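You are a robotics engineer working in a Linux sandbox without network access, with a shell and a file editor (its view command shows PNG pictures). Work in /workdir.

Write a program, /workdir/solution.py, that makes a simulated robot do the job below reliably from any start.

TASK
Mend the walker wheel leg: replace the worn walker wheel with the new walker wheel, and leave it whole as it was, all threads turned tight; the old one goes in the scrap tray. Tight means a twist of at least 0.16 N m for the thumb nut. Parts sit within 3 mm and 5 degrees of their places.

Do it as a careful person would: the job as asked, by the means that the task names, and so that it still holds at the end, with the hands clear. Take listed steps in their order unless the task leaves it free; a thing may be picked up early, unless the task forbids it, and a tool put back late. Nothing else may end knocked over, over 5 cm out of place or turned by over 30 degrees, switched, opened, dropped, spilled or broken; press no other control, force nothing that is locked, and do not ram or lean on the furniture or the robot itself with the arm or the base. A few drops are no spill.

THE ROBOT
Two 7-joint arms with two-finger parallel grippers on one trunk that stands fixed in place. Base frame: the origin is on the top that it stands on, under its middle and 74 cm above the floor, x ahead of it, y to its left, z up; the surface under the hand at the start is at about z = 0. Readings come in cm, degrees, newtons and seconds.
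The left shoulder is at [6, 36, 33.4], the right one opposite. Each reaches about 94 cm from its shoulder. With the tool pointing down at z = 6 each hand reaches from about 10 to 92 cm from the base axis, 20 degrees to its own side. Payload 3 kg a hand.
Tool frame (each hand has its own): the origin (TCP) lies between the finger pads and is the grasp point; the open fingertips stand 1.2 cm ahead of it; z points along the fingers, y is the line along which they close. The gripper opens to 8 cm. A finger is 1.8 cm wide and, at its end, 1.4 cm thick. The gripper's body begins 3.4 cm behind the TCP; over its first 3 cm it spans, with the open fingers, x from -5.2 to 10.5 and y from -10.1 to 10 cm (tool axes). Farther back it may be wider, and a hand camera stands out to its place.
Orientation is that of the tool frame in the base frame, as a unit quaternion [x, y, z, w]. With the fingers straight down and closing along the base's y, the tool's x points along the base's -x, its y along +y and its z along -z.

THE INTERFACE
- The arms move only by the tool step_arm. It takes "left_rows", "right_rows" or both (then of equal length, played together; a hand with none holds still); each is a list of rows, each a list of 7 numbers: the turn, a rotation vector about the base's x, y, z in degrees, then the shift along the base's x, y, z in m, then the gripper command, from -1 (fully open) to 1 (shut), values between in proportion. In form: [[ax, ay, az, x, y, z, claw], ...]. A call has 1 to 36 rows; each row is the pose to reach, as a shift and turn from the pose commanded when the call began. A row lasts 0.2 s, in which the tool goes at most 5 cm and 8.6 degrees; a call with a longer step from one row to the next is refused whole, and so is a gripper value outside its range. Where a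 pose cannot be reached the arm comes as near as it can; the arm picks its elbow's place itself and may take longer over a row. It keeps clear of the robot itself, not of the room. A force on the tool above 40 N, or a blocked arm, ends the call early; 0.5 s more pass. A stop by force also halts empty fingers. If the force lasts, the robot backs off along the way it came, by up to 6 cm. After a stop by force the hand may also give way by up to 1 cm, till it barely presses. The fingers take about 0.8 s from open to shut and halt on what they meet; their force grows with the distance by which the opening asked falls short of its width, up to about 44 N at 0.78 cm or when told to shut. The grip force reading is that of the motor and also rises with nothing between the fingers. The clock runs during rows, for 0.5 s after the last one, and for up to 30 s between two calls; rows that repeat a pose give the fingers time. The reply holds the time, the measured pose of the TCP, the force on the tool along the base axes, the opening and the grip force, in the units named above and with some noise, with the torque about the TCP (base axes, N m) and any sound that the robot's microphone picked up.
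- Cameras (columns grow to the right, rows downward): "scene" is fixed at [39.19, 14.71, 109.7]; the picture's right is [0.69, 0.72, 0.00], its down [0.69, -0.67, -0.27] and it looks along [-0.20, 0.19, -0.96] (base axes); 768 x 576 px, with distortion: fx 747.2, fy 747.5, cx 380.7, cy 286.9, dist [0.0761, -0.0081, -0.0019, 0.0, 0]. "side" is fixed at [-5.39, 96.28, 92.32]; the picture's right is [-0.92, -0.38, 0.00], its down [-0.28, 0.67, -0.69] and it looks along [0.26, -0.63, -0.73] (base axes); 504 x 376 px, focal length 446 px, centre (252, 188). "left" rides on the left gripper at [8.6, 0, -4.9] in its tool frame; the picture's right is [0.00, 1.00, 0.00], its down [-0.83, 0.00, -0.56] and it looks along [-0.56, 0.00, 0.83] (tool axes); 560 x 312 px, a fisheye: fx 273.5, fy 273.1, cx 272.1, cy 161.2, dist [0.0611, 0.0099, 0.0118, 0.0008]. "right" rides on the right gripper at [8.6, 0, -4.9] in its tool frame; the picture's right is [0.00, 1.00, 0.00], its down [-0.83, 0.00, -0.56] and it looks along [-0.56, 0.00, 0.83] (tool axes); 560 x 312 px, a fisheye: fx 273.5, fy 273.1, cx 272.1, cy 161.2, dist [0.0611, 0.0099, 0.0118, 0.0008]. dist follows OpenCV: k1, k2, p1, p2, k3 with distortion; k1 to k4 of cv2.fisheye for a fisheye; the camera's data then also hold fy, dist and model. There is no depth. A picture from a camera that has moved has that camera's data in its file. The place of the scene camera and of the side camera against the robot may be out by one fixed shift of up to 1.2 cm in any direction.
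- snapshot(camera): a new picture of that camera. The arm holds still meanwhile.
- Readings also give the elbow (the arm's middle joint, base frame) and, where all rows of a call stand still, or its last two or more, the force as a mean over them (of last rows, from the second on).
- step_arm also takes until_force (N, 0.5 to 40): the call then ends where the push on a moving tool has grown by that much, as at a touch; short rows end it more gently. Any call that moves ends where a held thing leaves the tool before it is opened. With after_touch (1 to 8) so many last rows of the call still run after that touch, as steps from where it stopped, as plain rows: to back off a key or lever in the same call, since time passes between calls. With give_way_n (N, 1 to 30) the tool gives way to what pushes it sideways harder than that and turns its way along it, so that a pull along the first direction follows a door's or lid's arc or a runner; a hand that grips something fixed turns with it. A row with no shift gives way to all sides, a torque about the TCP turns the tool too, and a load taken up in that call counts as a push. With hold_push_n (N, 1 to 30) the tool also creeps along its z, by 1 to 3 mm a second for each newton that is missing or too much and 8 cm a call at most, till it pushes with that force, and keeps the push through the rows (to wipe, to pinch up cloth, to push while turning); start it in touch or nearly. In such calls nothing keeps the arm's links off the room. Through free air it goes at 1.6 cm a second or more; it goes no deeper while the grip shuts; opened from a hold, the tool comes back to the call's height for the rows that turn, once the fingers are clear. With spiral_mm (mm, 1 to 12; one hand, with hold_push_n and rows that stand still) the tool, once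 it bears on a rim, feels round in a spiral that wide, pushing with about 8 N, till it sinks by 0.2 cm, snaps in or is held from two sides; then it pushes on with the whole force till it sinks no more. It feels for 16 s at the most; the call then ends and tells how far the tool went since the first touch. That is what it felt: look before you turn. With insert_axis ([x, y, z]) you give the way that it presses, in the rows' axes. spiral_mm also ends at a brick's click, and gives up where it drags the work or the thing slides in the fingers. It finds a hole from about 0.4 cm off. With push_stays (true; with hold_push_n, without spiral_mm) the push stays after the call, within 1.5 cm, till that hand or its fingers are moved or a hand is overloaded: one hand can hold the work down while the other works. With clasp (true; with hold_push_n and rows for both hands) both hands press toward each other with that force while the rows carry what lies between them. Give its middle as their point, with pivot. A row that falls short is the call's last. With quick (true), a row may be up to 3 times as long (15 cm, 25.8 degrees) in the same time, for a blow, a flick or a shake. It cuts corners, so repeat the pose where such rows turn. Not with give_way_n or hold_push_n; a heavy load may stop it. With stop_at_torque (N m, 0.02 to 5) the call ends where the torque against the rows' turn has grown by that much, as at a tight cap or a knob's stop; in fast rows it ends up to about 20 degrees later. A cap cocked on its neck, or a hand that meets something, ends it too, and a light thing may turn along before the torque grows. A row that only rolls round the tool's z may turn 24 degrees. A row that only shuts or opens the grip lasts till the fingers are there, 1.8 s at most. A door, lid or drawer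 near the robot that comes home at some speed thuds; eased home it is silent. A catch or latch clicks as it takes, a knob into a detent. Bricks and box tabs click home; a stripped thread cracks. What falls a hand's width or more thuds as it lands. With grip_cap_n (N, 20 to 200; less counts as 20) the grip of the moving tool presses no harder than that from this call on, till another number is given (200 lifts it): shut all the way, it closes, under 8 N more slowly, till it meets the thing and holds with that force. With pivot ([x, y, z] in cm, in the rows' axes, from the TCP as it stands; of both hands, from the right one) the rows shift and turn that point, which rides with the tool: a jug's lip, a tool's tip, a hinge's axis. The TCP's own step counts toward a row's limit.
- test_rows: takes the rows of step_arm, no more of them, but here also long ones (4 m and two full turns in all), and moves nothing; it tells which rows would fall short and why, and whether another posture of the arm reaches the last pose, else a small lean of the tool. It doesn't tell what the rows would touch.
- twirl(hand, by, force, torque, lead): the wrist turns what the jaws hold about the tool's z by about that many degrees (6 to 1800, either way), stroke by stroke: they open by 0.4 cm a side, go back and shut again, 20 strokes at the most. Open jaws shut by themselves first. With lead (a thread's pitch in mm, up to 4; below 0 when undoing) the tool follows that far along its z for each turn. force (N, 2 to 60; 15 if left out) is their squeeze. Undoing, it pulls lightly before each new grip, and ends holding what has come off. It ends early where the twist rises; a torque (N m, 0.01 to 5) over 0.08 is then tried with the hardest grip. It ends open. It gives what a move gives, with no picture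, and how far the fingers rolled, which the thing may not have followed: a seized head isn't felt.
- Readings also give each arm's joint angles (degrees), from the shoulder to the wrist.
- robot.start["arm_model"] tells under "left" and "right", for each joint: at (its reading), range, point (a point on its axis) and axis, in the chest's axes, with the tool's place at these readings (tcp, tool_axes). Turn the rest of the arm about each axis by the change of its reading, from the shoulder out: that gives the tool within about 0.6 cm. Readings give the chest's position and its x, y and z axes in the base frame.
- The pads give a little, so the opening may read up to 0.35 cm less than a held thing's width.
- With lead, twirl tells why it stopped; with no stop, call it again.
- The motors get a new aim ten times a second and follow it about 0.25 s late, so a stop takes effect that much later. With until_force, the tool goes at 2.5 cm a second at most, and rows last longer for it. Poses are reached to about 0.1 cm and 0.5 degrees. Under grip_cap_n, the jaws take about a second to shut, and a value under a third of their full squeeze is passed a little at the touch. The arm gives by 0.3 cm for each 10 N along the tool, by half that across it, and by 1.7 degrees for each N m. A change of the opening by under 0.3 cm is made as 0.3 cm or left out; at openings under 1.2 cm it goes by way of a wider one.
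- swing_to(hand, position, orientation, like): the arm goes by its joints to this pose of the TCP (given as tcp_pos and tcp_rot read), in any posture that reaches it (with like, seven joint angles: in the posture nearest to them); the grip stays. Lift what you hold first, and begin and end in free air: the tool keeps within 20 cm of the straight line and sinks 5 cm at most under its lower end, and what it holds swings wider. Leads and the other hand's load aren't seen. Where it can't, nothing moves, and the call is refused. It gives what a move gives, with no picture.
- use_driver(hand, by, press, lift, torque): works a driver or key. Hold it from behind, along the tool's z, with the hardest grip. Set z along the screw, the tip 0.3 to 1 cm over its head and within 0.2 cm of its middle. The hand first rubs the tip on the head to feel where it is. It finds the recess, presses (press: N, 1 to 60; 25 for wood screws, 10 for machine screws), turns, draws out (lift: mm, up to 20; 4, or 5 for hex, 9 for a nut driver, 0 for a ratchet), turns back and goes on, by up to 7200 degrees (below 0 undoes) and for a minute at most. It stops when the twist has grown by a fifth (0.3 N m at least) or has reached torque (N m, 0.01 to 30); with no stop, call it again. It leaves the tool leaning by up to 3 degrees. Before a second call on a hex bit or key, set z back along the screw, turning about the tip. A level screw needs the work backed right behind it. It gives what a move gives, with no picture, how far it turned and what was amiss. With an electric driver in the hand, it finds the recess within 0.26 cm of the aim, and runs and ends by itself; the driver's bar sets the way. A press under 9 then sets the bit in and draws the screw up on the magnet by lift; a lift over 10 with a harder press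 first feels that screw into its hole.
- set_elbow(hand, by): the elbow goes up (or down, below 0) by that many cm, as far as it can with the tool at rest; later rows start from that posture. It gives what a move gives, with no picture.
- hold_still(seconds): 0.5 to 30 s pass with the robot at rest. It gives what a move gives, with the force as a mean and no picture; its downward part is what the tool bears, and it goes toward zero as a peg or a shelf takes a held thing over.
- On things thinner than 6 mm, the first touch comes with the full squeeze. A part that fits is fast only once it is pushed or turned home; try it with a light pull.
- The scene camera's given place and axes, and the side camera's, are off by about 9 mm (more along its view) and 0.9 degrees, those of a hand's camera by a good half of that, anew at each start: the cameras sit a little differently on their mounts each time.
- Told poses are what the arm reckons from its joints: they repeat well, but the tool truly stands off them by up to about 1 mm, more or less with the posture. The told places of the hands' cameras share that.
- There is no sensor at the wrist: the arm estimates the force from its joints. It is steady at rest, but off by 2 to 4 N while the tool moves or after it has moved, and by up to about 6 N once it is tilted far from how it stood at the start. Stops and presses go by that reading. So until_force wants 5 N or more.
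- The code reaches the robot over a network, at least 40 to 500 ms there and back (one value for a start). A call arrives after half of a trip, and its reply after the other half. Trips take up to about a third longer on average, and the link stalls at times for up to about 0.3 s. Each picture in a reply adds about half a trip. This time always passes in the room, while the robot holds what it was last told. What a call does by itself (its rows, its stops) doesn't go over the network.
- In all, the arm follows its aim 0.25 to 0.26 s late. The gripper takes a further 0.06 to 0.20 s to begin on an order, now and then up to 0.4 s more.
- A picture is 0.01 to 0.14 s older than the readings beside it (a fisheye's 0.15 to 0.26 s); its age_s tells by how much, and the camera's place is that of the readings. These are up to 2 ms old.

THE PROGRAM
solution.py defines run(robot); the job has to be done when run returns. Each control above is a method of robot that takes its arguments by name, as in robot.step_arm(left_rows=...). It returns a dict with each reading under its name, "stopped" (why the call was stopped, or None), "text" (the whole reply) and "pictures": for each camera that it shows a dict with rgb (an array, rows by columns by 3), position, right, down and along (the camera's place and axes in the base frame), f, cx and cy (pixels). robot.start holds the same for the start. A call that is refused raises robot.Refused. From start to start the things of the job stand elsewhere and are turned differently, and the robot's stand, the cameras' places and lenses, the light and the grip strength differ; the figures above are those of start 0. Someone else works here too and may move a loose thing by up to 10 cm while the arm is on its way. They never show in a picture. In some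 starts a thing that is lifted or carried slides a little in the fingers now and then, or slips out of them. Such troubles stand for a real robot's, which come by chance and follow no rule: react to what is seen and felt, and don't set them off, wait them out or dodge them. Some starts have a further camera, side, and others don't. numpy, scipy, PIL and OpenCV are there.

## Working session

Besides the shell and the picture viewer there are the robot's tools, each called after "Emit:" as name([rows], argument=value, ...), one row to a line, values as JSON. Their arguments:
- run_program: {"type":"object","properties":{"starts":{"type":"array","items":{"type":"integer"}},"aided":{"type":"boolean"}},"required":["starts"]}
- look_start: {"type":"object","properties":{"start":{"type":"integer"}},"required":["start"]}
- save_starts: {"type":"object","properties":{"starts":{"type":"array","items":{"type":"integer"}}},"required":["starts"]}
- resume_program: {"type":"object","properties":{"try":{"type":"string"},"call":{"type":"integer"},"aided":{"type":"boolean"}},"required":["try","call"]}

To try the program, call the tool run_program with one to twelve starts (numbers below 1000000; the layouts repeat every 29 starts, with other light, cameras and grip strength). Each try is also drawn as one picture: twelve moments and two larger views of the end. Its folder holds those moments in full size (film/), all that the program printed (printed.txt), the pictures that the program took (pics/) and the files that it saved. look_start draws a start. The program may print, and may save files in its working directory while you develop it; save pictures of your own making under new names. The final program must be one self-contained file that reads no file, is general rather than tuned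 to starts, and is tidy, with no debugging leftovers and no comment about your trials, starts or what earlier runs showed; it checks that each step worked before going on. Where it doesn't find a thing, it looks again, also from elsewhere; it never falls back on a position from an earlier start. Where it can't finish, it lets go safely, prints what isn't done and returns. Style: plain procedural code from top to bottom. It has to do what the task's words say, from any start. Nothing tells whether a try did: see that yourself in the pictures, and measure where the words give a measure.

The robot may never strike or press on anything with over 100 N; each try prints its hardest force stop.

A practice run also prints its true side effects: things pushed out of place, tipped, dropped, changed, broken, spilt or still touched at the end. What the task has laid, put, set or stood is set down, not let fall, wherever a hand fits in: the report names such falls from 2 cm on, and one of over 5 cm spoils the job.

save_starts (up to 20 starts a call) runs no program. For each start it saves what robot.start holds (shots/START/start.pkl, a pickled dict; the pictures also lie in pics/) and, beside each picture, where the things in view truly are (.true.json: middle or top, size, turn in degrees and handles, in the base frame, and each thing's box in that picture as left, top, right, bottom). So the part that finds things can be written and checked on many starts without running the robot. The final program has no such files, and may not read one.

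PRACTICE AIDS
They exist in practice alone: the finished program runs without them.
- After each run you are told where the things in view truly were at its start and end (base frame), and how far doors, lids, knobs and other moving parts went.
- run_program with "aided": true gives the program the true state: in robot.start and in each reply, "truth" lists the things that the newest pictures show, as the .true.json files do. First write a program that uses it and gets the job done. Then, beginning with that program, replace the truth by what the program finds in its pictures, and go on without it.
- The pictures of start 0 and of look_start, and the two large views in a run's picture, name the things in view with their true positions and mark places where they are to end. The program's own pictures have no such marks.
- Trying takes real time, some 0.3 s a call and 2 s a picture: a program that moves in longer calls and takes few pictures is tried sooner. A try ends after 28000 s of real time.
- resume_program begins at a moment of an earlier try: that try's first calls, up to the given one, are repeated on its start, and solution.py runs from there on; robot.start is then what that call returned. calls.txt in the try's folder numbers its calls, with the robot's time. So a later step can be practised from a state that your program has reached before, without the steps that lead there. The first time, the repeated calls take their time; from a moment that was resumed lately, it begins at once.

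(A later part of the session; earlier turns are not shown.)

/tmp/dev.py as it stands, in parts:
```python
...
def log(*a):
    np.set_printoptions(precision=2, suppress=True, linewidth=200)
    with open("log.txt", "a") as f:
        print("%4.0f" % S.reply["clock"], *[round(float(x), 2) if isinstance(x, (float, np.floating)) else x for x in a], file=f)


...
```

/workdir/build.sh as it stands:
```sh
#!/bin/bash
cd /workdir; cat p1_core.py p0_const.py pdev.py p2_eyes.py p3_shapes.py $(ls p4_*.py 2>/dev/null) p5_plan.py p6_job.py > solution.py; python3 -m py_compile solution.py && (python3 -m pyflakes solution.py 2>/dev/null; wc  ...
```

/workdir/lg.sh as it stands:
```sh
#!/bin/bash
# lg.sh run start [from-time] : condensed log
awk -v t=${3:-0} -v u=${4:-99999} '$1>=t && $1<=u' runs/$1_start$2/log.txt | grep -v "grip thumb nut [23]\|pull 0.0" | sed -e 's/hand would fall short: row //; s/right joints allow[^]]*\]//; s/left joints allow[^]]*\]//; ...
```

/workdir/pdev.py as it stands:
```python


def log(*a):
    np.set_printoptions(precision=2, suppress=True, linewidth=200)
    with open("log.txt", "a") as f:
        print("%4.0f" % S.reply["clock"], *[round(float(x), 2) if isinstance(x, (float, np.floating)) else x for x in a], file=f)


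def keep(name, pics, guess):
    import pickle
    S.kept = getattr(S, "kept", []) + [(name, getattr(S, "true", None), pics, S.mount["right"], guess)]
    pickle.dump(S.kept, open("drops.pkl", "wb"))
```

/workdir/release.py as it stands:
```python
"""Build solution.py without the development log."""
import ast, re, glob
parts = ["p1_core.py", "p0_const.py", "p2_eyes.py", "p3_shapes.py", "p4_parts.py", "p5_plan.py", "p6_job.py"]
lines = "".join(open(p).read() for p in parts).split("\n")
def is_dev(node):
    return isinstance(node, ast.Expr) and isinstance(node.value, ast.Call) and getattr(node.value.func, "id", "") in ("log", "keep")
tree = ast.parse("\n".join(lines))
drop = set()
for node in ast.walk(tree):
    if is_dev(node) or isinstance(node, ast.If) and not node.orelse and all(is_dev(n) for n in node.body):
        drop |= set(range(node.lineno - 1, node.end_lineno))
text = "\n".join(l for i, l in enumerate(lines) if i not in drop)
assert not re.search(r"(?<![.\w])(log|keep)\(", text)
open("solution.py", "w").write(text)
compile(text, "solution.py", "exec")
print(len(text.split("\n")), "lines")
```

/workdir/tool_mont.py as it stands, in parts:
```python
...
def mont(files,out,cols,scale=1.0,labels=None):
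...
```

Emit:
run_program(starts=[151,152,153,154,155,156,157,158,159,160,161,162])

```text
start 151: the program ran to its end; ended at 877 s after 462 calls; force stops 0; side effects: none; picture: runs/037_start151/film.png
truly, at the start (base frame, cm): new walker wheel middle [8.2, -18.1, 1.7], turned -55.0 degrees; spacer bush middle [36.0, -6.0, 10.5], turned -90.0 degrees; axle washer middle [36.0, -6.0, 11.3], turned -90.0 degrees; thumb nut middle [36.0, -6.0, 12.2], turned -90.0 degrees; axle cap middle [36.0, -6.0, 14.1], turned -90.0 degrees; worn walker wheel middle [36.0, -6.0, 8.1], turned -90.0 degrees; scrap top [52.4, -27.4, 0.4], turned -94.0 degrees; wheel leaflet middle [55.4, 4.4, 13.3], turned -89.0 degrees; knurled knob middle [41.0, -51.0, 1.0], turned -90.0 degrees; scrap tray middle [52.4, -27.4, 1.8], turned -94.0 degrees; window lid middle [33.0, -52.5, 1.2], turned -90.0 degrees; tablet stand middle [78.1, 31.7, 54.5], turned 85.0 degrees
truly, at the end (base frame, cm): new walker wheel middle [36.1, -6.0, 8.1], turned -47.0 degrees; spacer bush middle [36.0, -5.9, 10.5], turned 66.0 degrees; axle washer middle [36.0, -6.0, 11.3], turned -125.0 degrees; thumb nut middle [36.0, -6.0, 12.2], turned 52.0 degrees; axle cap middle [36.0, -6.0, 14.1], turned 98.0 degrees; worn walker wheel middle [52.4, -27.4, 2.1], turned 115.0 degrees; scrap top [52.4, -27.4, 0.4], turned -94.0 degrees; wheel leaflet middle [55.4, 4.4, 13.3], turned -89.0 degrees; peg board middle [23.5, 10.0, 0.9], turned -90.0 degrees; scrap tray middle [52.4, -27.4, 1.8], turned -94.0 degrees
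Done.

start 152: the program ran to its end; ended at 772 s after 407 calls; force stops 0; side effects: none; picture: runs/037_start152/film.png
truly, at the start (base frame, cm): new walker wheel middle [15.7, -10.7, 1.7], turned -174.0 degrees; spacer bush middle [36.0, 4.0, 10.5], turned -90.0 degrees; axle washer middle [36.0, 4.0, 11.3], turned -90.0 degrees; thumb nut middle [36.0, 4.0, 12.2], turned -90.0 degrees; axle cap middle [36.0, 4.0, 14.1], turned -90.0 degrees; worn walker wheel middle [36.0, 4.0, 8.1], turned -90.0 degrees; scrap top [40.8, -18.0, 0.4], turned -75.0 degrees; wheel leaflet middle [61.3, 26.4, 13.3], turned -91.0 degrees; scrap tray middle [40.8, -18.0, 1.8], turned -75.0 degrees
truly, at the end (base frame, cm): new walker wheel middle [36.0, 4.1, 8.1], turned -170.0 degrees; spacer bush middle [36.0, 4.0, 10.5], turned -90.0 degrees; axle washer middle [36.1, 4.0, 11.3], turned 48.0 degrees; thumb nut middle [36.0, 4.0, 12.2], turned -154.0 degrees; axle cap middle [36.0, 4.0, 14.1], turned -92.0 degrees; worn walker wheel middle [40.9, -18.0, 2.1], turned -86.0 degrees; scrap top [40.8, -18.0, 0.4], turned -75.0 degrees; peg board middle [23.5, 20.0, 0.9], turned -90.0 degrees; scrap tray middle [40.8, -18.0, 1.8], turned -75.0 degrees; wheel leaflet middle [61.3, 26.4, 13.3], turned -91.0 degrees
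Done.

start 153: the program ran to its end; ended at 693 s after 355 calls; force stops 0; side effects: none; picture: runs/037_start153/film.png
truly, at the start (base frame, cm): new walker wheel middle [12.0, -13.6, 1.7], turned 27.0 degrees; spacer bush middle [36.0, 9.0, 10.5], turned -90.0 degrees; axle washer middle [36.0, 9.0, 11.3], turned -90.0 degrees; thumb nut middle [36.0, 9.0, 12.2], turned -90.0 degrees; axle cap middle [36.0, 9.0, 14.1], turned -90.0 degrees; worn walker wheel middle [36.0, 9.0, 8.1], turned -90.0 degrees; scrap top [35.7, -11.2, 0.4], turned -94.0 degrees; wheel leaflet middle [58.0, 26.6, 13.3], turned -97.0 degrees; scrap tray middle [35.7, -11.2, 1.8], turned -94.0 degrees; knurled knob middle [41.0, -36.0, 1.0], turned -90.0 degrees; peg board middle [23.5, 25.0, 0.9], turned -90.0 degrees
truly, at the end (base frame, cm): new walker wheel middle [36.0, 8.9, 8.1], turned 28.0 degrees; spacer bush middle [36.1, 9.0, 10.5], turned 75.0 degrees; axle washer middle [36.1, 9.0, 11.3], turned -139.0 degrees; thumb nut middle [36.0, 9.0, 12.2], turned 163.0 degrees; axle cap middle [36.0, 9.0, 14.1], turned -74.0 degrees; worn walker wheel middle [35.7, -11.3, 2.1], turned -86.0 degrees; scrap top [35.7, -11.2, 0.4], turned -94.0 degrees; scrap tray middle [35.7, -11.2, 1.8], turned -94.0 degrees; peg board middle [23.5, 25.0, 0.9], turned -90.0 degrees; wheel leaflet middle [58.0, 26.6, 13.3], turned -97.0 degrees
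Done.

start 154: the program ran to its end; ended at 1102 s after 667 calls; force stops 0; side effects: none; picture: runs/037_start154/film.png
truly, at the start (base frame, cm): new walker wheel middle [8.1, -17.4, 1.7], turned -132.0 degrees; spacer bush middle [31.0, -1.0, 10.5], turned -90.0 degrees; axle washer middle [31.0, -1.0, 11.3], turned -90.0 degrees; thumb nut middle [31.0, -1.0, 12.2], turned -90.0 degrees; axle cap middle [31.0, -1.0, 14.1], turned -90.0 degrees; worn walker wheel middle [31.0, -1.0, 8.1], turned -90.0 degrees; scrap top [37.2, -20.5, 0.4], turned 105.0 degrees; wheel leaflet middle [52.8, 14.7, 13.3], turned -85.0 degrees; scrap tray middle [37.2, -20.5, 1.8], turned 105.0 degrees; knurled knob middle [36.0, -46.0, 1.0], turned -90.0 degrees; window lid middle [28.0, -47.5, 1.2], turned -90.0 degrees
truly, at the end (base frame, cm): new walker wheel middle [31.0, -0.9, 8.1], turned -130.0 degrees; spacer bush middle [31.0, -0.9, 10.5], turned -15.0 degrees; axle washer middle [31.0, -0.9, 11.3], turned -104.0 degrees; thumb nut middle [31.0, -1.0, 12.2], turned 10.0 degrees; axle cap middle [31.0, -1.0, 14.1], turned 31.0 degrees; worn walker wheel middle [37.2, -20.4, 2.1], turned -109.0 degrees; scrap top [37.2, -20.5, 0.4], turned 105.0 degrees; scrap tray middle [37.2, -20.5, 1.8], turned 105.0 degrees; peg board middle [18.5, 15.0, 0.9], turned -90.0 degrees; wheel leaflet middle [52.8, 14.7, 13.3], turned -85.0 degrees
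Done.

start 155: the program ran to its end; ended at 661 s after 369 calls; force stops 0; side effects: none; picture: runs/037_start155/film.png
truly, at the start (base frame, cm): new walker wheel middle [18.9, -8.2, 1.7], turned 137.0 degrees; spacer bush middle [36.0, 4.0, 10.5], turned -90.0 degrees; axle washer middle [36.0, 4.0, 11.3], turned -90.0 degrees; thumb nut middle [36.0, 4.0, 12.2], turned -90.0 degrees; axle cap middle [36.0, 4.0, 14.1], turned -90.0 degrees; worn walker wheel middle [36.0, 4.0, 8.1], turned -90.0 degrees; scrap top [46.3, -19.8, 0.4], turned -73.0 degrees; wheel leaflet middle [56.8, 13.8, 13.3], turned -89.0 degrees; scrap tray middle [46.3, -19.8, 1.8], turned -73.0 degrees
truly, at the end (base frame, cm): new walker wheel middle [36.0, 4.0, 8.1], turned 135.0 degrees; spacer bush middle [36.0, 4.0, 10.5], turned 43.0 degrees; axle washer middle [36.0, 4.0, 11.3], turned -61.0 degrees; thumb nut middle [36.0, 4.0, 12.2], turned -46.0 degrees; axle cap middle [36.0, 4.0, 14.1], turned 75.0 degrees; worn walker wheel middle [46.4, -19.8, 2.1], turned -77.0 degrees; scrap top [46.3, -19.8, 0.4], turned -73.0 degrees; wheel leaflet middle [56.8, 13.8, 13.3], turned -89.0 degrees; peg board middle [23.5, 20.0, 0.9], turned -90.0 degrees; scrap tray middle [46.3, -19.8, 1.8], turned -73.0 degrees
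Done.

start 156: the program ran to its end; ended at 588 s after 340 calls; force stops 0; side effects: none; picture: runs/037_start156/film.png
truly, at the start (base frame, cm): new walker wheel middle [24.9, -15.5, 1.7], turned 23.0 degrees; spacer bush middle [36.0, 4.0, 10.5], turned -90.0 degrees; axle washer middle [36.0, 4.0, 11.3], turned -90.0 degrees; thumb nut middle [36.0, 4.0, 12.2], turned -90.0 degrees; axle cap middle [36.0, 4.0, 14.1], turned -90.0 degrees; worn walker wheel middle [36.0, 4.0, 8.1], turned -90.0 degrees; scrap top [51.7, -19.2, 0.4], turned -110.0 degrees; wheel leaflet middle [59.2, 15.1, 13.3], turned -94.0 degrees; scrap tray middle [51.7, -19.2, 1.8], turned -110.0 degrees; knurled knob middle [41.0, -41.0, 1.0], turned -90.0 degrees; peg board middle [23.5, 20.0, 0.9], turned -90.0 degrees; window lid middle [33.0, -42.5, 1.2], turned -90.0 degrees
truly, at the end (base frame, cm): new walker wheel middle [36.1, 4.0, 8.1], turned 16.0 degrees; spacer bush middle [36.0, 4.1, 10.5], turned -91.0 degrees; axle washer middle [36.0, 4.0, 11.3], turned -74.0 degrees; thumb nut middle [36.0, 4.0, 12.2], turned -82.0 degrees; axle cap middle [36.0, 4.0, 14.1], turned -150.0 degrees; worn walker wheel middle [51.8, -19.2, 2.1], turned -13.0 degrees; scrap top [51.7, -19.2, 0.4], turned -110.0 degrees; wheel leaflet middle [59.2, 15.1, 13.3], turned -94.0 degrees; peg board middle [23.5, 20.0, 0.9], turned -90.0 degrees; scrap tray middle [51.7, -19.2, 1.8], turned -110.0 degrees
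Done.

start 157: the program ran to its end; ended at 787 s after 413 calls; force stops 0; side effects: none; picture: runs/037_start157/film.png
truly, at the start (base frame, cm): new walker wheel middle [23.2, -17.4, 1.7], turned -172.0 degrees; spacer bush middle [36.0, 4.0, 10.5], turned -90.0 degrees; axle washer middle [36.0, 4.0, 11.3], turned -90.0 degrees; thumb nut middle [36.0, 4.0, 12.2], turned -90.0 degrees; axle cap middle [36.0, 4.0, 14.1], turned -90.0 degrees; worn walker wheel middle [36.0, 4.0, 8.1], turned -90.0 degrees; scrap top [56.4, -13.3, 0.4], turned -93.0 degrees; wheel leaflet middle [55.7, 21.7, 13.3], turned -94.0 degrees; scrap tray middle [56.4, -13.3, 1.8], turned -93.0 degrees
truly, at the end (base frame, cm): new walker wheel middle [36.0, 4.0, 8.1], turned -170.0 degrees; spacer bush middle [36.0, 4.0, 10.5], turned -91.0 degrees; axle washer middle [36.1, 4.0, 11.3], turned 106.0 degrees; thumb nut middle [36.0, 4.0, 12.2], turned 26.0 degrees; axle cap middle [36.0, 4.0, 14.1], turned -170.0 degrees; worn walker wheel middle [56.6, -13.3, 2.1], turned 112.0 degrees; scrap top [56.5, -13.3, 0.4], turned -93.0 degrees; peg board middle [23.5, 20.1, 0.9], turned -90.0 degrees; wheel leaflet middle [55.7, 21.7, 13.3], turned -94.0 degrees; scrap tray middle [56.5, -13.3, 1.8], turned -93.0 degrees
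Done.

start 158: the program ran to its end; ended at 778 s after 355 calls; force stops 0; side effects: none; picture: runs/037_start158/film.png
truly, at the start (base frame, cm): new walker wheel middle [22.7, -5.5, 1.7], turned -28.0 degrees; spacer bush middle [36.0, 4.0, 10.5], turned -90.0 degrees; axle washer middle [36.0, 4.0, 11.3], turned -90.0 degrees; thumb nut middle [36.0, 4.0, 12.2], turned -90.0 degrees; axle cap middle [36.0, 4.0, 14.1], turned -90.0 degrees; worn walker wheel middle [36.0, 4.0, 8.1], turned -90.0 degrees; scrap top [51.5, -20.1, 0.4], turned -127.0 degrees; wheel leaflet middle [58.6, 21.2, 13.3], turned -87.0 degrees; scrap tray middle [51.5, -20.1, 1.8], turned -127.0 degrees; knurled knob middle [41.0, -41.0, 1.0], turned -90.0 degrees; window lid middle [33.0, -42.5, 1.2], turned -90.0 degrees
truly, at the end (base frame, cm): new walker wheel middle [36.1, 4.0, 8.1], turned -27.0 degrees; spacer bush middle [36.0, 4.1, 10.5], turned -91.0 degrees; axle washer middle [36.0, 4.0, 11.3], turned -74.0 degrees; thumb nut middle [36.0, 4.0, 12.2], turned 27.0 degrees; axle cap middle [36.0, 4.0, 14.1], turned 88.0 degrees; worn walker wheel middle [51.4, -20.0, 2.1], turned -93.0 degrees; scrap top [51.5, -20.1, 0.4], turned -127.0 degrees; peg board middle [23.5, 20.0, 0.9], turned -90.0 degrees; wheel leaflet middle [58.6, 21.2, 13.3], turned -87.0 degrees; scrap tray middle [51.5, -20.1, 1.8], turned -127.0 degrees
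Done.

start 159: the program ran to its end; ended at 706 s after 406 calls; force stops 1, the hardest at 40 N; side effects: none; picture: runs/037_start159/film.png
truly, at the start (base frame, cm): new walker wheel middle [9.5, -16.2, 1.7], turned 15.0 degrees; spacer bush middle [36.0, 9.0, 10.5], turned -90.0 degrees; axle washer middle [36.0, 9.0, 11.3], turned -90.0 degrees; thumb nut middle [36.0, 9.0, 12.2], turned -90.0 degrees; axle cap middle [36.0, 9.0, 14.1], turned -90.0 degrees; worn walker wheel middle [36.0, 9.0, 8.1], turned -90.0 degrees; scrap top [36.9, -13.2, 0.4], turned -58.0 degrees; wheel leaflet middle [61.1, 18.6, 13.3], turned -90.0 degrees; scrap tray middle [36.9, -13.2, 1.8], turned -58.0 degrees; peg board middle [23.5, 25.0, 0.9], turned -90.0 degrees
truly, at the end (base frame, cm): new walker wheel middle [36.0, 9.0, 8.1], turned 19.0 degrees; spacer bush middle [36.0, 9.0, 10.5], turned 112.0 degrees; axle washer middle [36.1, 9.0, 11.3], turned 88.0 degrees; thumb nut middle [36.0, 9.0, 12.2], turned 164.0 degrees; axle cap middle [36.0, 9.0, 14.1], turned -30.0 degrees; worn walker wheel middle [36.9, -13.3, 2.1], turned -90.0 degrees; scrap top [36.9, -13.2, 0.4], turned -58.0 degrees; peg board middle [23.5, 25.0, 0.9], turned -90.0 degrees; wheel leaflet middle [61.1, 18.6, 13.3], turned -90.0 degrees; scrap tray middle [36.9, -13.2, 1.8], turned -58.0 degrees
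Done.

start 160: the program ran to its end; ended at 652 s after 367 calls; force stops 0; side effects: none; picture: runs/037_start160/film.png
truly, at the start (base frame, cm): new walker wheel middle [12.3, -18.9, 1.7], turned -41.0 degrees; spacer bush middle [36.0, 4.0, 10.5], turned -90.0 degrees; axle washer middle [36.0, 4.0, 11.3], turned -90.0 degrees; thumb nut middle [36.0, 4.0, 12.2], turned -90.0 degrees; axle cap middle [36.0, 4.0, 14.1], turned -90.0 degrees; worn walker wheel middle [36.0, 4.0, 8.1], turned -90.0 degrees; scrap top [53.5, -17.5, 0.4], turned -60.0 degrees; wheel leaflet middle [56.7, 21.4, 13.3], turned -87.0 degrees; scrap tray middle [53.5, -17.5, 1.8], turned -60.0 degrees; knurled knob middle [41.0, -41.0, 1.0], turned -90.0 degrees
truly, at the end (base frame, cm): new walker wheel middle [36.0, 4.0, 8.1], turned 49.0 degrees; spacer bush middle [36.0, 4.1, 10.5], turned -1.0 degrees; axle washer middle [36.0, 4.0, 11.3], turned -91.0 degrees; thumb nut middle [36.0, 4.0, 12.2], turned -94.0 degrees; axle cap middle [36.0, 4.0, 14.1], turned -73.0 degrees; worn walker wheel middle [53.5, -17.6, 2.1], turned -72.0 degrees; scrap top [53.5, -17.5, 0.4], turned -60.0 degrees; peg board middle [23.5, 20.0, 0.9], turned -90.0 degrees; wheel leaflet middle [56.7, 21.4, 13.3], turned -87.0 degrees; scrap tray middle [53.5, -17.5, 1.8], turned -60.0 degrees
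Done.

start 161: the program ran to its end; ended at 637 s after 372 calls; force stops 0; side effects: none; picture: runs/037_start161/film.png
truly, at the start (base frame, cm): new walker wheel middle [18.3, -17.3, 1.7], turned 110.0 degrees; spacer bush middle [36.0, -1.0, 10.5], turned -90.0 degrees; axle washer middle [36.0, -1.0, 11.3], turned -90.0 degrees; thumb nut middle [36.0, -1.0, 12.2], turned -90.0 degrees; axle cap middle [36.0, -1.0, 14.1], turned -90.0 degrees; worn walker wheel middle [36.0, -1.0, 8.1], turned -90.0 degrees; scrap top [40.2, -27.0, 0.4], turned -79.0 degrees; wheel leaflet middle [56.1, 17.9, 13.3], turned -82.0 degrees; scrap tray middle [40.2, -27.0, 1.8], turned -79.0 degrees
truly, at the end (base frame, cm): new walker wheel middle [35.9, -1.0, 8.1], turned 117.0 degrees; spacer bush middle [36.0, -1.0, 10.5], turned -50.0 degrees; axle washer middle [36.1, -0.9, 11.3], turned -90.0 degrees; thumb nut middle [36.0, -1.0, 12.2], turned 94.0 degrees; axle cap middle [36.0, -1.0, 14.1], turned -47.0 degrees; worn walker wheel middle [40.4, -27.0, 2.1], turned -93.0 degrees; scrap top [40.2, -27.0, 0.4], turned -79.0 degrees; peg board middle [23.5, 15.0, 0.9], turned -90.0 degrees; wheel leaflet middle [56.1, 17.9, 13.3], turned -82.0 degrees; scrap tray middle [40.2, -27.0, 1.8], turned -79.0 degrees
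Done.

start 162: the program ran to its end; ended at 604 s after 360 calls; force stops 0; side effects: none; picture: runs/037_start162/film.png
truly, at the start (base frame, cm): new walker wheel middle [12.9, -13.1, 1.7], turned 164.0 degrees; spacer bush middle [36.0, -6.0, 10.5], turned -90.0 degrees; axle washer middle [36.0, -6.0, 11.3], turned -90.0 degrees; thumb nut middle [36.0, -6.0, 12.2], turned -90.0 degrees; axle cap middle [36.0, -6.0, 14.1], turned -90.0 degrees; worn walker wheel middle [36.0, -6.0, 8.1], turned -90.0 degrees; scrap top [35.4, -21.8, 0.4], turned -75.0 degrees; wheel leaflet middle [55.6, 11.7, 13.3], turned -93.0 degrees; knurled knob middle [41.0, -51.0, 1.0], turned -90.0 degrees; window lid middle [33.0, -52.5, 1.2], turned -90.0 degrees; scrap tray middle [35.4, -21.8, 1.8], turned -75.0 degrees; cup wheel middle [41.5, -65.5, 1.5], turned -50.0 degrees; peg board middle [23.5, 10.0, 0.9], turned -90.0 degrees; alarm lens middle [25.0, -54.5, 1.2], turned -90.0 degrees
truly, at the end (base frame, cm): new walker wheel middle [36.1, -6.0, 8.1], turned 163.0 degrees; spacer bush middle [36.1, -6.0, 10.5], turned -90.0 degrees; axle washer middle [36.0, -5.9, 11.3], turned 0.0 degrees; thumb nut middle [36.0, -6.0, 12.2], turned 136.0 degrees; axle cap middle [36.0, -6.0, 14.1], turned -90.0 degrees; worn walker wheel middle [35.4, -21.8, 2.1], turned -169.0 degrees; scrap top [35.4, -21.8, 0.4], turned -75.0 degrees; scrap tray middle [35.4, -21.8, 1.8], turned -75.0 degrees; peg board middle [23.5, 10.0, 0.9], turned -90.0 degrees; wheel leaflet middle [55.6, 11.7, 13.3], turned -93.0 degrees
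Done.
```

```bash
cd /workdir && mkdir -p bak6 && cp p*.py solution.py release.py bak6/ && ls runs/037_start159 && grep -n -i "force\|stop" runs/037_start159/calls.txt | grep -v "until_force\|twirl" | head; head -5 runs/037_start159/calls.txt | cut -c1-200
```

```text
calls.txt
film
film.png
pics
printed.txt
solution.py
1 1.4 s step_arm
2 2.4 s step_arm
3 3.5 s step_arm
4 5.8 s step_arm
5 6.8 s step_arm
```

View /workdir/runs/037_start159/film.png

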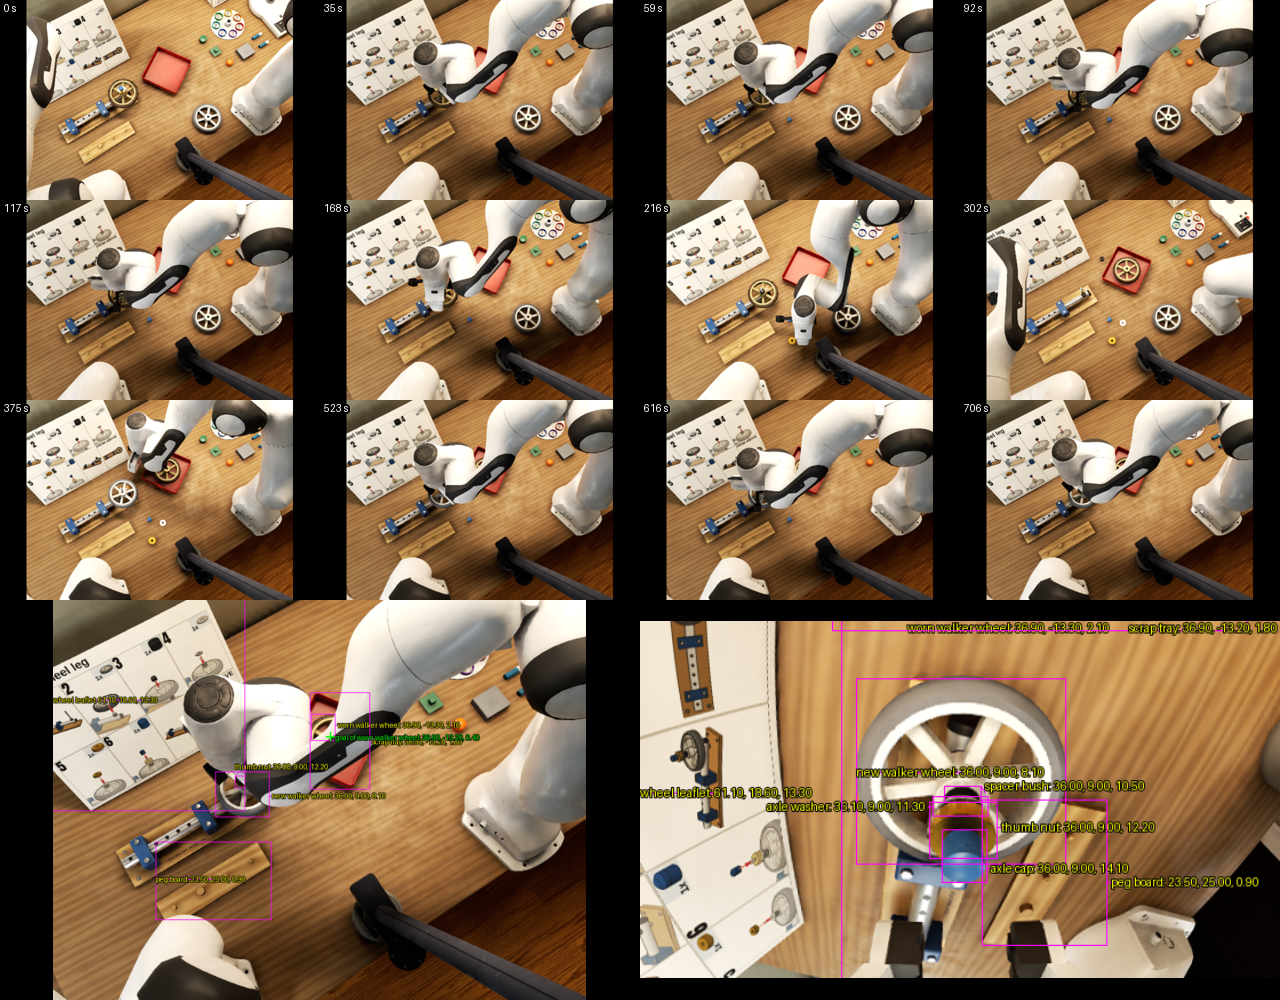

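```bash
cd /workdir && python3 - <<'EOF'
import glob,re,numpy as np
rows=[]
for f in sorted(glob.glob('runs/0[23]*/log.txt')):
    if f.startswith('runs/036'): continue
    txt=open(f).read()
    slip='SLIP' in txt
    for l in txt.split('\n'):
        if 'held wheel' in l and '[' in l:
            v=np.array(re.findall(r'-?\d+\.\d*',l[l.index('['):]),float)
            rows.append((f,slip,l.split()[0],v))
A=np.array([r[3] for r in rows]); print(len(A), np.percentile(abs(A),[50,90,99],axis=0))
for r in rows:
    if np.linalg.norm(r[3][:3])>0.35 or np.hypot(*r[3][3:])>4: print(r)
EOF
./build.sh
```

```text
100 [[ 0.045   0.05    0.03    0.295   0.24  ]
 [ 0.09    0.1     0.08    0.703   0.731 ]
 [ 0.1903  0.1903  0.2621 21.1877 21.8569]]
('runs/022_start23/log.txt', True, '370', array([-1.000e-01, -2.000e-02, -2.200e-01,  1.356e+01,  2.551e+01]))
('runs/022_start23/log.txt', True, '377', array([  0.13,  -0.22,  -0.47, -22.94, -15.58]))
('runs/025_start81/log.txt', False, '330', array([-0.19,  0.08, -0.19, 10.46, 21.82]))
('runs/025_start81/log.txt', False, '337', array([  0.  ,  -0.11,  -0.26, -21.17, -16.56]))
('runs/025_start81/log.txt', False, '347', array([  0.05,   0.04,  -0.22,  11.29, -21.16]))
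1617 solution.py
```

Emit:
run_program(starts=[159,154])

```text
start 159: the program ran to its end; ended at 660 s after 364 calls; force stops 0; side effects: none; picture: runs/038_start159/film.png
truly, at the start (base frame, cm): new walker wheel middle [9.5, -16.2, 1.7], turned 15.0 degrees; spacer bush middle [36.0, 9.0, 10.5], turned -90.0 degrees; axle washer middle [36.0, 9.0, 11.3], turned -90.0 degrees; thumb nut middle [36.0, 9.0, 12.2], turned -90.0 degrees; axle cap middle [36.0, 9.0, 14.1], turned -90.0 degrees; worn walker wheel middle [36.0, 9.0, 8.1], turned -90.0 degrees; scrap top [36.9, -13.2, 0.4], turned -58.0 degrees; wheel leaflet middle [61.1, 18.6, 13.3], turned -90.0 degrees; scrap tray middle [36.9, -13.2, 1.8], turned -58.0 degrees; peg board middle [23.5, 25.0, 0.9], turned -90.0 degrees
truly, at the end (base frame, cm): new walker wheel middle [36.0, 8.9, 8.1], turned 19.0 degrees; spacer bush middle [36.0, 9.0, 10.5], turned -92.0 degrees; axle washer middle [36.0, 9.1, 11.3], turned 80.0 degrees; thumb nut middle [36.0, 9.0, 12.2], turned 163.0 degrees; axle cap middle [36.0, 9.0, 14.1], turned -75.0 degrees; worn walker wheel middle [36.8, -13.1, 2.1], turned -89.0 degrees; scrap top [36.9, -13.2, 0.4], turned -58.0 degrees; peg board middle [23.5, 25.0, 0.9], turned -90.0 degrees; wheel leaflet middle [61.1, 18.6, 13.3], turned -90.0 degrees; scrap tray middle [36.9, -13.2, 1.8], turned -58.0 degrees
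Done.

start 154: the program ran to its end; ended at 942 s after 487 calls; force stops 0; side effects: none; picture: runs/038_start154/film.png
truly, at the start (base frame, cm): new walker wheel middle [8.1, -17.4, 1.7], turned -132.0 degrees; spacer bush middle [31.0, -1.0, 10.5], turned -90.0 degrees; axle washer middle [31.0, -1.0, 11.3], turned -90.0 degrees; thumb nut middle [31.0, -1.0, 12.2], turned -90.0 degrees; axle cap middle [31.0, -1.0, 14.1], turned -90.0 degrees; worn walker wheel middle [31.0, -1.0, 8.1], turned -90.0 degrees; scrap top [37.2, -20.5, 0.4], turned 105.0 degrees; wheel leaflet middle [52.8, 14.7, 13.3], turned -85.0 degrees; scrap tray middle [37.2, -20.5, 1.8], turned 105.0 degrees; knurled knob middle [36.0, -46.0, 1.0], turned -90.0 degrees; window lid middle [28.0, -47.5, 1.2], turned -90.0 degrees
truly, at the end (base frame, cm): new walker wheel middle [31.0, -1.0, 8.1], turned -130.0 degrees; spacer bush middle [31.0, -1.0, 10.5], turned 134.0 degrees; axle washer middle [31.0, -1.0, 11.3], turned -104.0 degrees; thumb nut middle [31.0, -1.0, 12.2], turned 158.0 degrees; axle cap middle [31.0, -1.0, 14.1], turned 32.0 degrees; worn walker wheel middle [37.2, -20.5, 2.1], turned -108.0 degrees; scrap top [37.2, -20.5, 0.4], turned 105.0 degrees; scrap tray middle [37.2, -20.5, 1.8], turned 105.0 degrees; peg board middle [18.5, 15.0, 0.9], turned -90.0 degrees; wheel leaflet middle [52.8, 14.7, 13.3], turned -85.0 degrees
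Done.
```

```bash
cd /workdir && W=150 ./lg.sh 038 154 | grep -v TEST | head -120; echo; W=150 ./lg.sh 022 23 340 420 | grep -v TEST; echo; W=150 ./lg.sh 025 81 300 380 | grep -v TEST
```

```text
 15 survey 0.82 [31. -1. 8.65] 0.52 [31. -1. 91.08] 0.75 [52.59 14.86 96.68]
 32 mount right [ 0. -0.02 0.8 -0.18 0.01 -0. 30.86 -0.99] 0.17 [0.87 0.78 0.83 0.88 0.89]
 32 wheel new wheel 0.25 [31.66 10.21 2.25]
 32 wheel new wheel 0.91 [ 7.86 -17.39 2.25]
 32 wheel new wheel 0.24 [33.06 14.61 2.25]
 32 tray 0.9 [ 37.06 -20.55 15. ]
 42 grip axle cap 1.71 [30.94 -1. 14.6 ]
 44 STOP None ["", 'heard: pop'] [30.87 -1. 16.58] 1.71
 61 parked axle cap [8.92 8.99 1.46] [221.37 -0.15] 7 0
 189 pull 0.43
 210 parked thumb nut [ 56.84 -18.99 1.32] [-26.5 0. ] 7 0
 225 grip washer 2.63 [30.89 -1.01 12.25]
 243 parked washer [ 50.86 -16.99 1.22] [97.97 0. ] 5.5 0
 254 grip spacer 1.88 [30.89 -0.97 11.29]
 286 parked spacer [ 8.9 14.98 1.48] [101.45 0.09] 5.5 0
 292 tray 0.98 [ 37.06 -20.39 15. ]
 292 search tray [ 37.06 -20.55 0. ] [ 37.06 -20.39 15. ]
 298 wheel worn wheel 0.95 [30.86 -0.99 8.65]
 298 fit worn wheel [30.87 -0.96 8.67 0.1 -0.16] right [30.86 -0.99 19.15 99.64 34. ] [30.86 -0.99 10.15 99.64 34. ]
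 305 grip worn wheel 2.91 [30.88 -0.98 10.16]
 313 held wheel 0.57 [-0.13 0.01 -0.01 0.44 0.18]
 321 laid [ 37.04 -20.39 0.38] [ 37.06 -20.39 0.4 ]
 324 wheel worn wheel 0.95 [ 37.06 -20.39 2.65]
 324 in tray [ 37.06 -20.39 0.4 ] 0.36 [ 37.06 -20.55 15. ]
 356 mount left [ 0.29 0.14 -0.5 -0.42 -0.12 -0.5 37.14 -20.43] 0.21 [0.96 0.95 0.95 0.95 0.96]
 369 wheel new wheel 0.46 [ 7.86 -17.39 2.25]
 369 fit new wheel [ 8. -17.37 2.32 0.01 0.71] left [ 15.86 -17.39 12.75 16.98 34. ] [ 7.86 -17.39 3.75 16.98 34. ]
 375 grip new wheel 2.86 [ 8.03 -17.38 3.83]
 382 held wheel 0.57 [-0.08 0.01 -0.02 -0.09 0.34]
 393 seat [30.9 -0.99 6.45]
 397 mounted [30.91 -0.93 8.73 0.17 0.83]
 423 part spacer 0.91 [ 8.82 14.94 0.7 ]
 423 fit spacer [ 8.86 14.93 0. 0. 0. ] 0.81 0.13 [ 8.92 15.04 1.2 236.74 0. ]
 434 ref spacer 1.51 [-0.04 -0.04 -0.12] 0.65 [0.01 1.51 1.63]
 436 grip spacer 1.88 [ 8.88 14.91 1.51]
 446 held [0.87 1.04 0. ] 0.84
 456 helix [ 0.09 -0.79 -3.3 ] [-0.9 0.5 0.6]
 462 down spacer 9.8
 468 part washer 0.94 [ 50.77 -16.92 0.12]
 468 fit washer [ 50.78 -16.94 0. 0. 0. ] 0.78 0.11 [ 50.87 -17. 1.2 112.95 0. ]
 479 ref washer 1.22 [ 0.06 -0.13 0.01] 0.8 [0.05 1.22 1.21]
 481 grip washer 2.49 [ 50.81 -16.97 1.22]
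 488 held [-1.12 1.08 0. ] 0.72
 494 helix [ 0.39 0.25 -3.7 ] [0.2 0.5 2.1]
 499 down washer 11.19
 506 swing [ 40.5 -31.8 4. 142.4 2.2 69.4 -1.9] None
 513 part thumb nut 0.74 [ 56.82 -19.01 0.86]
 513 fit thumb nut [ 56.81 -18.97 0. 0. 0. ] 0.79 0.04 [ 56.84 -18.99 1.2 -26.5 0. ]
 521 ref thumb nut 1.3 [ 0.13 -0.05 -0.09] 0.68 [-0.04 1.3 1.39]
 533 held [3.62 1.23 0. ] 0.61
 550 parked thumb nut [ 56.83 -19.01 1.3 ] [-26.5 0. ] 7 0
 560 part thumb nut 0.97 [ 56.8 -19.04 0.86]
 580 pose thumb nut 0.87 [ 56.88 -19. 0.84] [-0.04 -0.03 1. ] 4
 580 search thumb nut [ 56.83 -19.01 0. ] [ 56.88 -19. -0.03]
 592 part thumb nut 0.78 [ 56.86 -19.02 0.86]
 592 fit thumb nut [ 56.85 -19. 0. 0. 0. ] 0.83 0.03 [ 56.88 -19. 1.2 -26.52 0. ]
 600 ref thumb nut 1.34 [ 0.11 -0.02 -0.09] 0.69 [-0.02 1.34 1.43]
 612 held [3.16 1.28 0. ] 0.56
 630 parked thumb nut [ 56.84 -18.96 1.34] [-26.5 0. ] 7 0
 639 part thumb nut 0.98 [ 56.87 -18.93 0.86]
 660 pose thumb nut 0.3 [ 56.89 -19.04 1.46] [-0.15 0.03 0.99] 4
 660 part thumb nut 0.26 [62.14 -4.67 0.86]
 660 search thumb nut [ 56.84 -18.96 0. ] None
 669 part thumb nut 0.94 [ 51.1 -18.06 0.86]
 692 pose thumb nut 0.87 [ 51.1 -18.07 0.84] [-0.01 -0.08 1. ] 4
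 692 search thumb nut [ 56.84 -18.96 0. ] [ 51.1 -18.07 -0.03]
 700 part thumb nut 0.84 [ 51.17 -18.09 0.86]
 700 fit thumb nut [ 51.1 -18.12 0. 0. 0. ] 0.8 0.04 [ 51.1 -18.07 1.2 201.68 0. ]
 708 ref thumb nut 1.35 [-0.02 -0.03 -0.08] 0.64 [-0.03 1.35 1.43]
 719 held [0.62 1.11 0. ] 0.55
 728 helix [ 0.2 0.07 -4. ] [ 0. 0.9 -0.1]
 732 down thumb nut 12.29
 867 twirl ['fingers rolled: 294.0', 'strokes: 6', 'stopped: the twist at the wrist rose to the torque asked for'] the twist at the wrist rose to the 
 885 twirl ['fingers rolled: 46.0', 'strokes: 2', 'stopped: the twist at the wrist rose to the torque asked for'] the twist at the wrist rose to the t
 894 swing [ 40.4 -31.9 3.9 142.6 2.2 69.2 -1.9] None
 900 part axle cap 0.92 [8.81 9.06 0.72]
 900 fit axle cap [8.83 9.07 0. 0. 0. ] 0.82 0.12 [ 8.92 8.99 1.2 101.3 0. ]
 912 ref axle cap 1.46 [ 0.02 -0.08 -0. ] 0.75 [-0.04 1.46 1.46]
 914 grip axle cap 1.68 [8.81 9.11 1.41]
 919 held [1.03 0.88 0. ] 0.63
 929 helix [ 0.16 1.21 -3.6 ] [ 0. -0.2 0. ]
 933 down axle cap 13.14
 936 STOP stopped in row 13 (right hand): the force on the tool changed by as much as was asked; ["", 'heard: snap'] [30.93 -0.86 14.37] 1.68
 940 cap [30.86 -1.08 13.22 0. 0. ] 0.8

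 353 mount left [ 0.22 0.34 0.59 -0.01 -0.07 0.49 32.69 -16.71] 0.27 [0.97 0.96 0.95 0.83 0.98]
 358 wheel new wheel 0.49 [ 11.21 -21.09 2.25]
 358 fit new wheel [ 11.19 -21.13 2.2 0.09 -0.21] left [ 19.01 -21.29 12.75 -240.02 34. ] [ 11.01 -21.29 3.75 -240.02 34. ]
 362 grip new wheel 2.94 [ 11.16 -21.12 3.73]
 370 held wheel 0.5 [-0.1 -0.02 -0.22 13.56 25.51]
 377 held wheel 0.54 [ 0.13 -0.22 -0.47 -22.94 -15.58]
 382 laid [14.03 -7.14 0.23] [14.01 -7.09 0. ]
 390 wheel new wheel 0.68 [13.21 -6.09 2.25]
 390 fit new wheel [13.26 -6.01 2.39 -0.23 0.54] left [ 14.01 -7.09 12.75 -54.49 34. ] [ 14.01 -7.09 3.75 -54.49 34. ]
 395 wheel new wheel 0.43 [13.26 -6.01 2.39]
 395 fit new wheel None left [ 13.26 -6.01 12.89 -55.21 42. ] [ 13.26 -6.01 3.89 -55.21 42. ]
 399 wheel new wheel 0.94 [13.06 -6.01 2.65]
 399 search new wheel [13.26 -6.01 0. ] [13.06 -6.01 0.4 ]
 403 wheel new wheel 0.41 [13.26 -6.01 2.65]
 403 fit new wheel None left [ 13.06 -6.01 13.15 -35.48 42. ] [ 13.06 -6.01 4.15 -35.48 42. ]
 407 wheel new wheel 0.94 [13.06 -6.01 2.65]
 407 search new wheel [13.06 -6.01 0. ] [13.06 -6.01 0.4 ]
 411 wheel new wheel 0.4 [13.26 -6.01 2.65]
 411 fit new wheel None left [ 13.06 -6.01 13.15 -35.48 42. ] [ 13.06 -6.01 4.15 -35.48 42. ]
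 414 wheel new wheel 0.94 [13.06 -6.01 2.65]
 414 search new wheel [13.06 -6.01 0. ] [13.06 -6.01 0.4 ]
 418 wheel new wheel 0.41 [13.26 -6.01 2.65]
 418 fit new wheel None left [ 13.06 -6.01 13.15 -35.48 42. ] [ 13.06 -6.01 4.15 -35.48 42. ]

 311 mount left [ -0.03 -0.08 0.67 0.83 0.66 -0.07 32.71 -16.62] 0.19 [0.96 0.95 0.97 0.95 0.97]
 316 wheel new wheel 0.47 [ 11.19 -21.42 2.25]
 316 fit new wheel [ 11.06 -21.31 2.19 -3.36 -1.51] left [ 19.19 -21.22 12.75 -239.81 34. ] [ 11.19 -21.22 3.75 -239.81 34. ]
 322 grip new wheel 2.92 [ 11.08 -21.33 3.75]
 330 held wheel 0.49 [-0.19 0.08 -0.19 10.46 21.82]
 337 held wheel 0.47 [ 0. -0.11 -0.26 -21.17 -16.56]
 340 laid [16.01 -7.03 2.41] [15.99 -7.02 0. ]
 347 held wheel 0.51 [ 0.05 0.04 -0.22 11.29 -21.16]
 357 laid [ 23.98 -35.11 1.09] [ 23.99 -35.02 0. ]
```

```bash
cd /workdir && paste <(awk '{print $1,$2,$4}' runs/037_start159/calls.txt | grep -v test_rows) <(awk '{print $1,$2,$4}' runs/038_start159/calls.txt| grep -v test_rows) | awk 'NR>150' | awk '$3=="snapshot" || $6=="snapshot" || $3=="twirl" || $6=="twirl"' | head -70; ls runs/037_start159/pics | tail -40 | grep png | tr '\n' ' '
```

```text
169 302.0 step_arm	170 304.2 snapshot
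172 306.7 snapshot	173 308.2 snapshot
175 309.9 snapshot	176 311.1 snapshot
178 312.7 snapshot	179 314.1 snapshot
181 315.8 snapshot	182 317.2 snapshot
184 318.8 snapshot	185 327.2 step_arm
186 326.9 step_arm	186 327.3 snapshot
188 328.8 snapshot	189 330.7 step_arm
194 336.9 step_arm	195 339.1 snapshot
197 340.6 snapshot	197 341.4 step_arm
205 355.1 step_arm	205 356.4 snapshot
207 358.1 snapshot	208 361.2 step_arm
212 370.1 step_arm	213 372.1 snapshot
215 373.3 snapshot	215 374.9 step_arm
222 381.9 step_arm	222 382.1 snapshot
224 383.1 snapshot	224 385.1 step_arm
228 390.4 step_arm	228 390.5 snapshot
230 391.6 snapshot	230 396.3 step_arm
238 412.4 step_arm	237 409.4 snapshot
239 412.6 snapshot	238 411.0 step_arm
242 416.4 snapshot	240 413.3 step_arm
245 419.1 snapshot	242 415.1 step_arm
248 423.4 snapshot	244 418.3 step_arm
251 430.4 snapshot	246 419.5 snapshot
256 436.9 step_arm	252 427.8 snapshot
258 438.2 snapshot	254 430.0 step_arm
264 446.0 snapshot	259 441.4 step_arm
268 450.3 step_arm	264 447.2 snapshot
278 469.6 snapshot	273 457.3 snapshot
283 475.4 step_arm	279 464.8 snapshot
287 479.6 snapshot	283 474.3 step_arm
293 487.6 snapshot	288 480.6 step_arm
305 507.0 snapshot	299 502.8 step_arm
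311 514.0 snapshot	305 514.1 step_arm
317 521.2 snapshot	310 522.4 step_arm
339 559.5 step_arm	332 590.3 twirl
341 563.5 step_arm	334 620.6 twirl
345 568.1 step_arm	339 625.5 snapshot
351 579.2 step_arm	345 632.3 snapshot
356 589.3 step_arm	351 640.5 snapshot
368 611.5 step_arm	363 658.8 snapshot
374 649.9 twirl	
376 663.8 twirl	
381 668.7 snapshot	
387 675.4 snapshot	
393 684.8 snapshot	
405 704.3 snapshot	
254_right.png 264_right.png 270_right.png 280_right.png 283_right.png 286_right.png 290_right.png 293_right.png 300_right.png 307_right.png 322_right.png 331_right.png 337_right.png 350_right.png 356_right.png 362_right.png 431_right.png 437_right.png 444_right.png 456_right.png 
```

```bash
cd /workdir && grep snapshot runs/038_start154/calls.txt | awk '$2>505 && $2<730' | tr '\n' ';'; echo; ls runs/038_start154/pics | grep png | tr '\n' ' '; cat tool_mont.py
```

```text
305 513.5 s snapshot;311 521.3 s snapshot;317 532.9 s snapshot;326 559.8 s snapshot;329 570.6 s snapshot;332 573.7 s snapshot;335 580.3 s snapshot;338 592.4 s snapshot;344 600.2 s snapshot;350 612.4 s snapshot;359 639.4 s snapshot;362 650.1 s snapshot;365 653.2 s snapshot;368 659.7 s snapshot;371 669.6 s snapshot;374 681.6 s snapshot;377 686.4 s snapshot;380 692.5 s snapshot;383 700.4 s snapshot;389 708.3 s snapshot;395 719.0 s snapshot;
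000_left.png 000_right.png 000_scene.png 000_side.png 008_right.png 011_right.png 013_right.png 017_right.png 020_right.png 024_right.png 027_right.png 031_right.png 214_right.png 219_right.png 229_right.png 235_right.png 244_left.png 247_left.png 251_left.png 254_left.png 257_left.png 263_left.png 272_left.png 280_left.png 291_right.png 300_right.png 307_right.png 319_right.png 329_right.png 335_right.png 348_right.png 354_right.png 361_right.png 371_right.png 374_right.png 377_right.png 380_right.png 384_right.png 390_right.png 396_right.png 406_right.png 409_right.png 412_right.png 416_right.png 419_right.png 422_right.png 425_right.png 428_right.png 432_right.png 438_right.png 444_right.png 512_right.png 521_right.png 528_right.png 540_right.png import sys,cv2,numpy as np
def mont(files,out,cols,scale=1.0,labels=None):
    ims=[cv2.imread(f) if isinstance(f,str) else f for f in files]
    ims=[cv2.resize(i,None,fx=scale,fy=scale,interpolation=cv2.INTER_AREA if scale<1 else cv2.INTER_CUBIC) if scale!=1 else i.copy() for i in ims]
    h=max(i.shape[0] for i in ims); w=max(i.shape[1] for i in ims)
    rows=(len(ims)+cols-1)//cols
    M=np.zeros((rows*h,cols*w,3),np.uint8)
    for k,i in enumerate(ims):
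        if labels: cv2.putText(i,str(labels[k]),(4,16),0,0.55,(0,255,255),2)
        M[k//cols*h:k//cols*h+i.shape[0],k%cols*w:k%cols*w+i.shape[1]]=i
    cv2.imwrite(out,M)
if __name__=='__main__':
    out,cols,scale=sys.argv[1],int(sys.argv[2]),float(sys.argv[3])
    fs=sys.argv[4:]
    mont(fs,out,cols,scale,[ '/'.join(f.split('/')[-3::2]) for f in fs])
```

```bash
cd /workdir && python3 - <<'EOF'
import cv2
from tool_mont import mont
d='runs/038_start154/pics/'
fs=['354','361','390','396','438','444']
ims=[cv2.imread(d+f+'_right.png')[130:312,170:390] for f in fs]
mont(ims,'m.png',2,2.2,fs)
EOF
```

```text
(no output)
```

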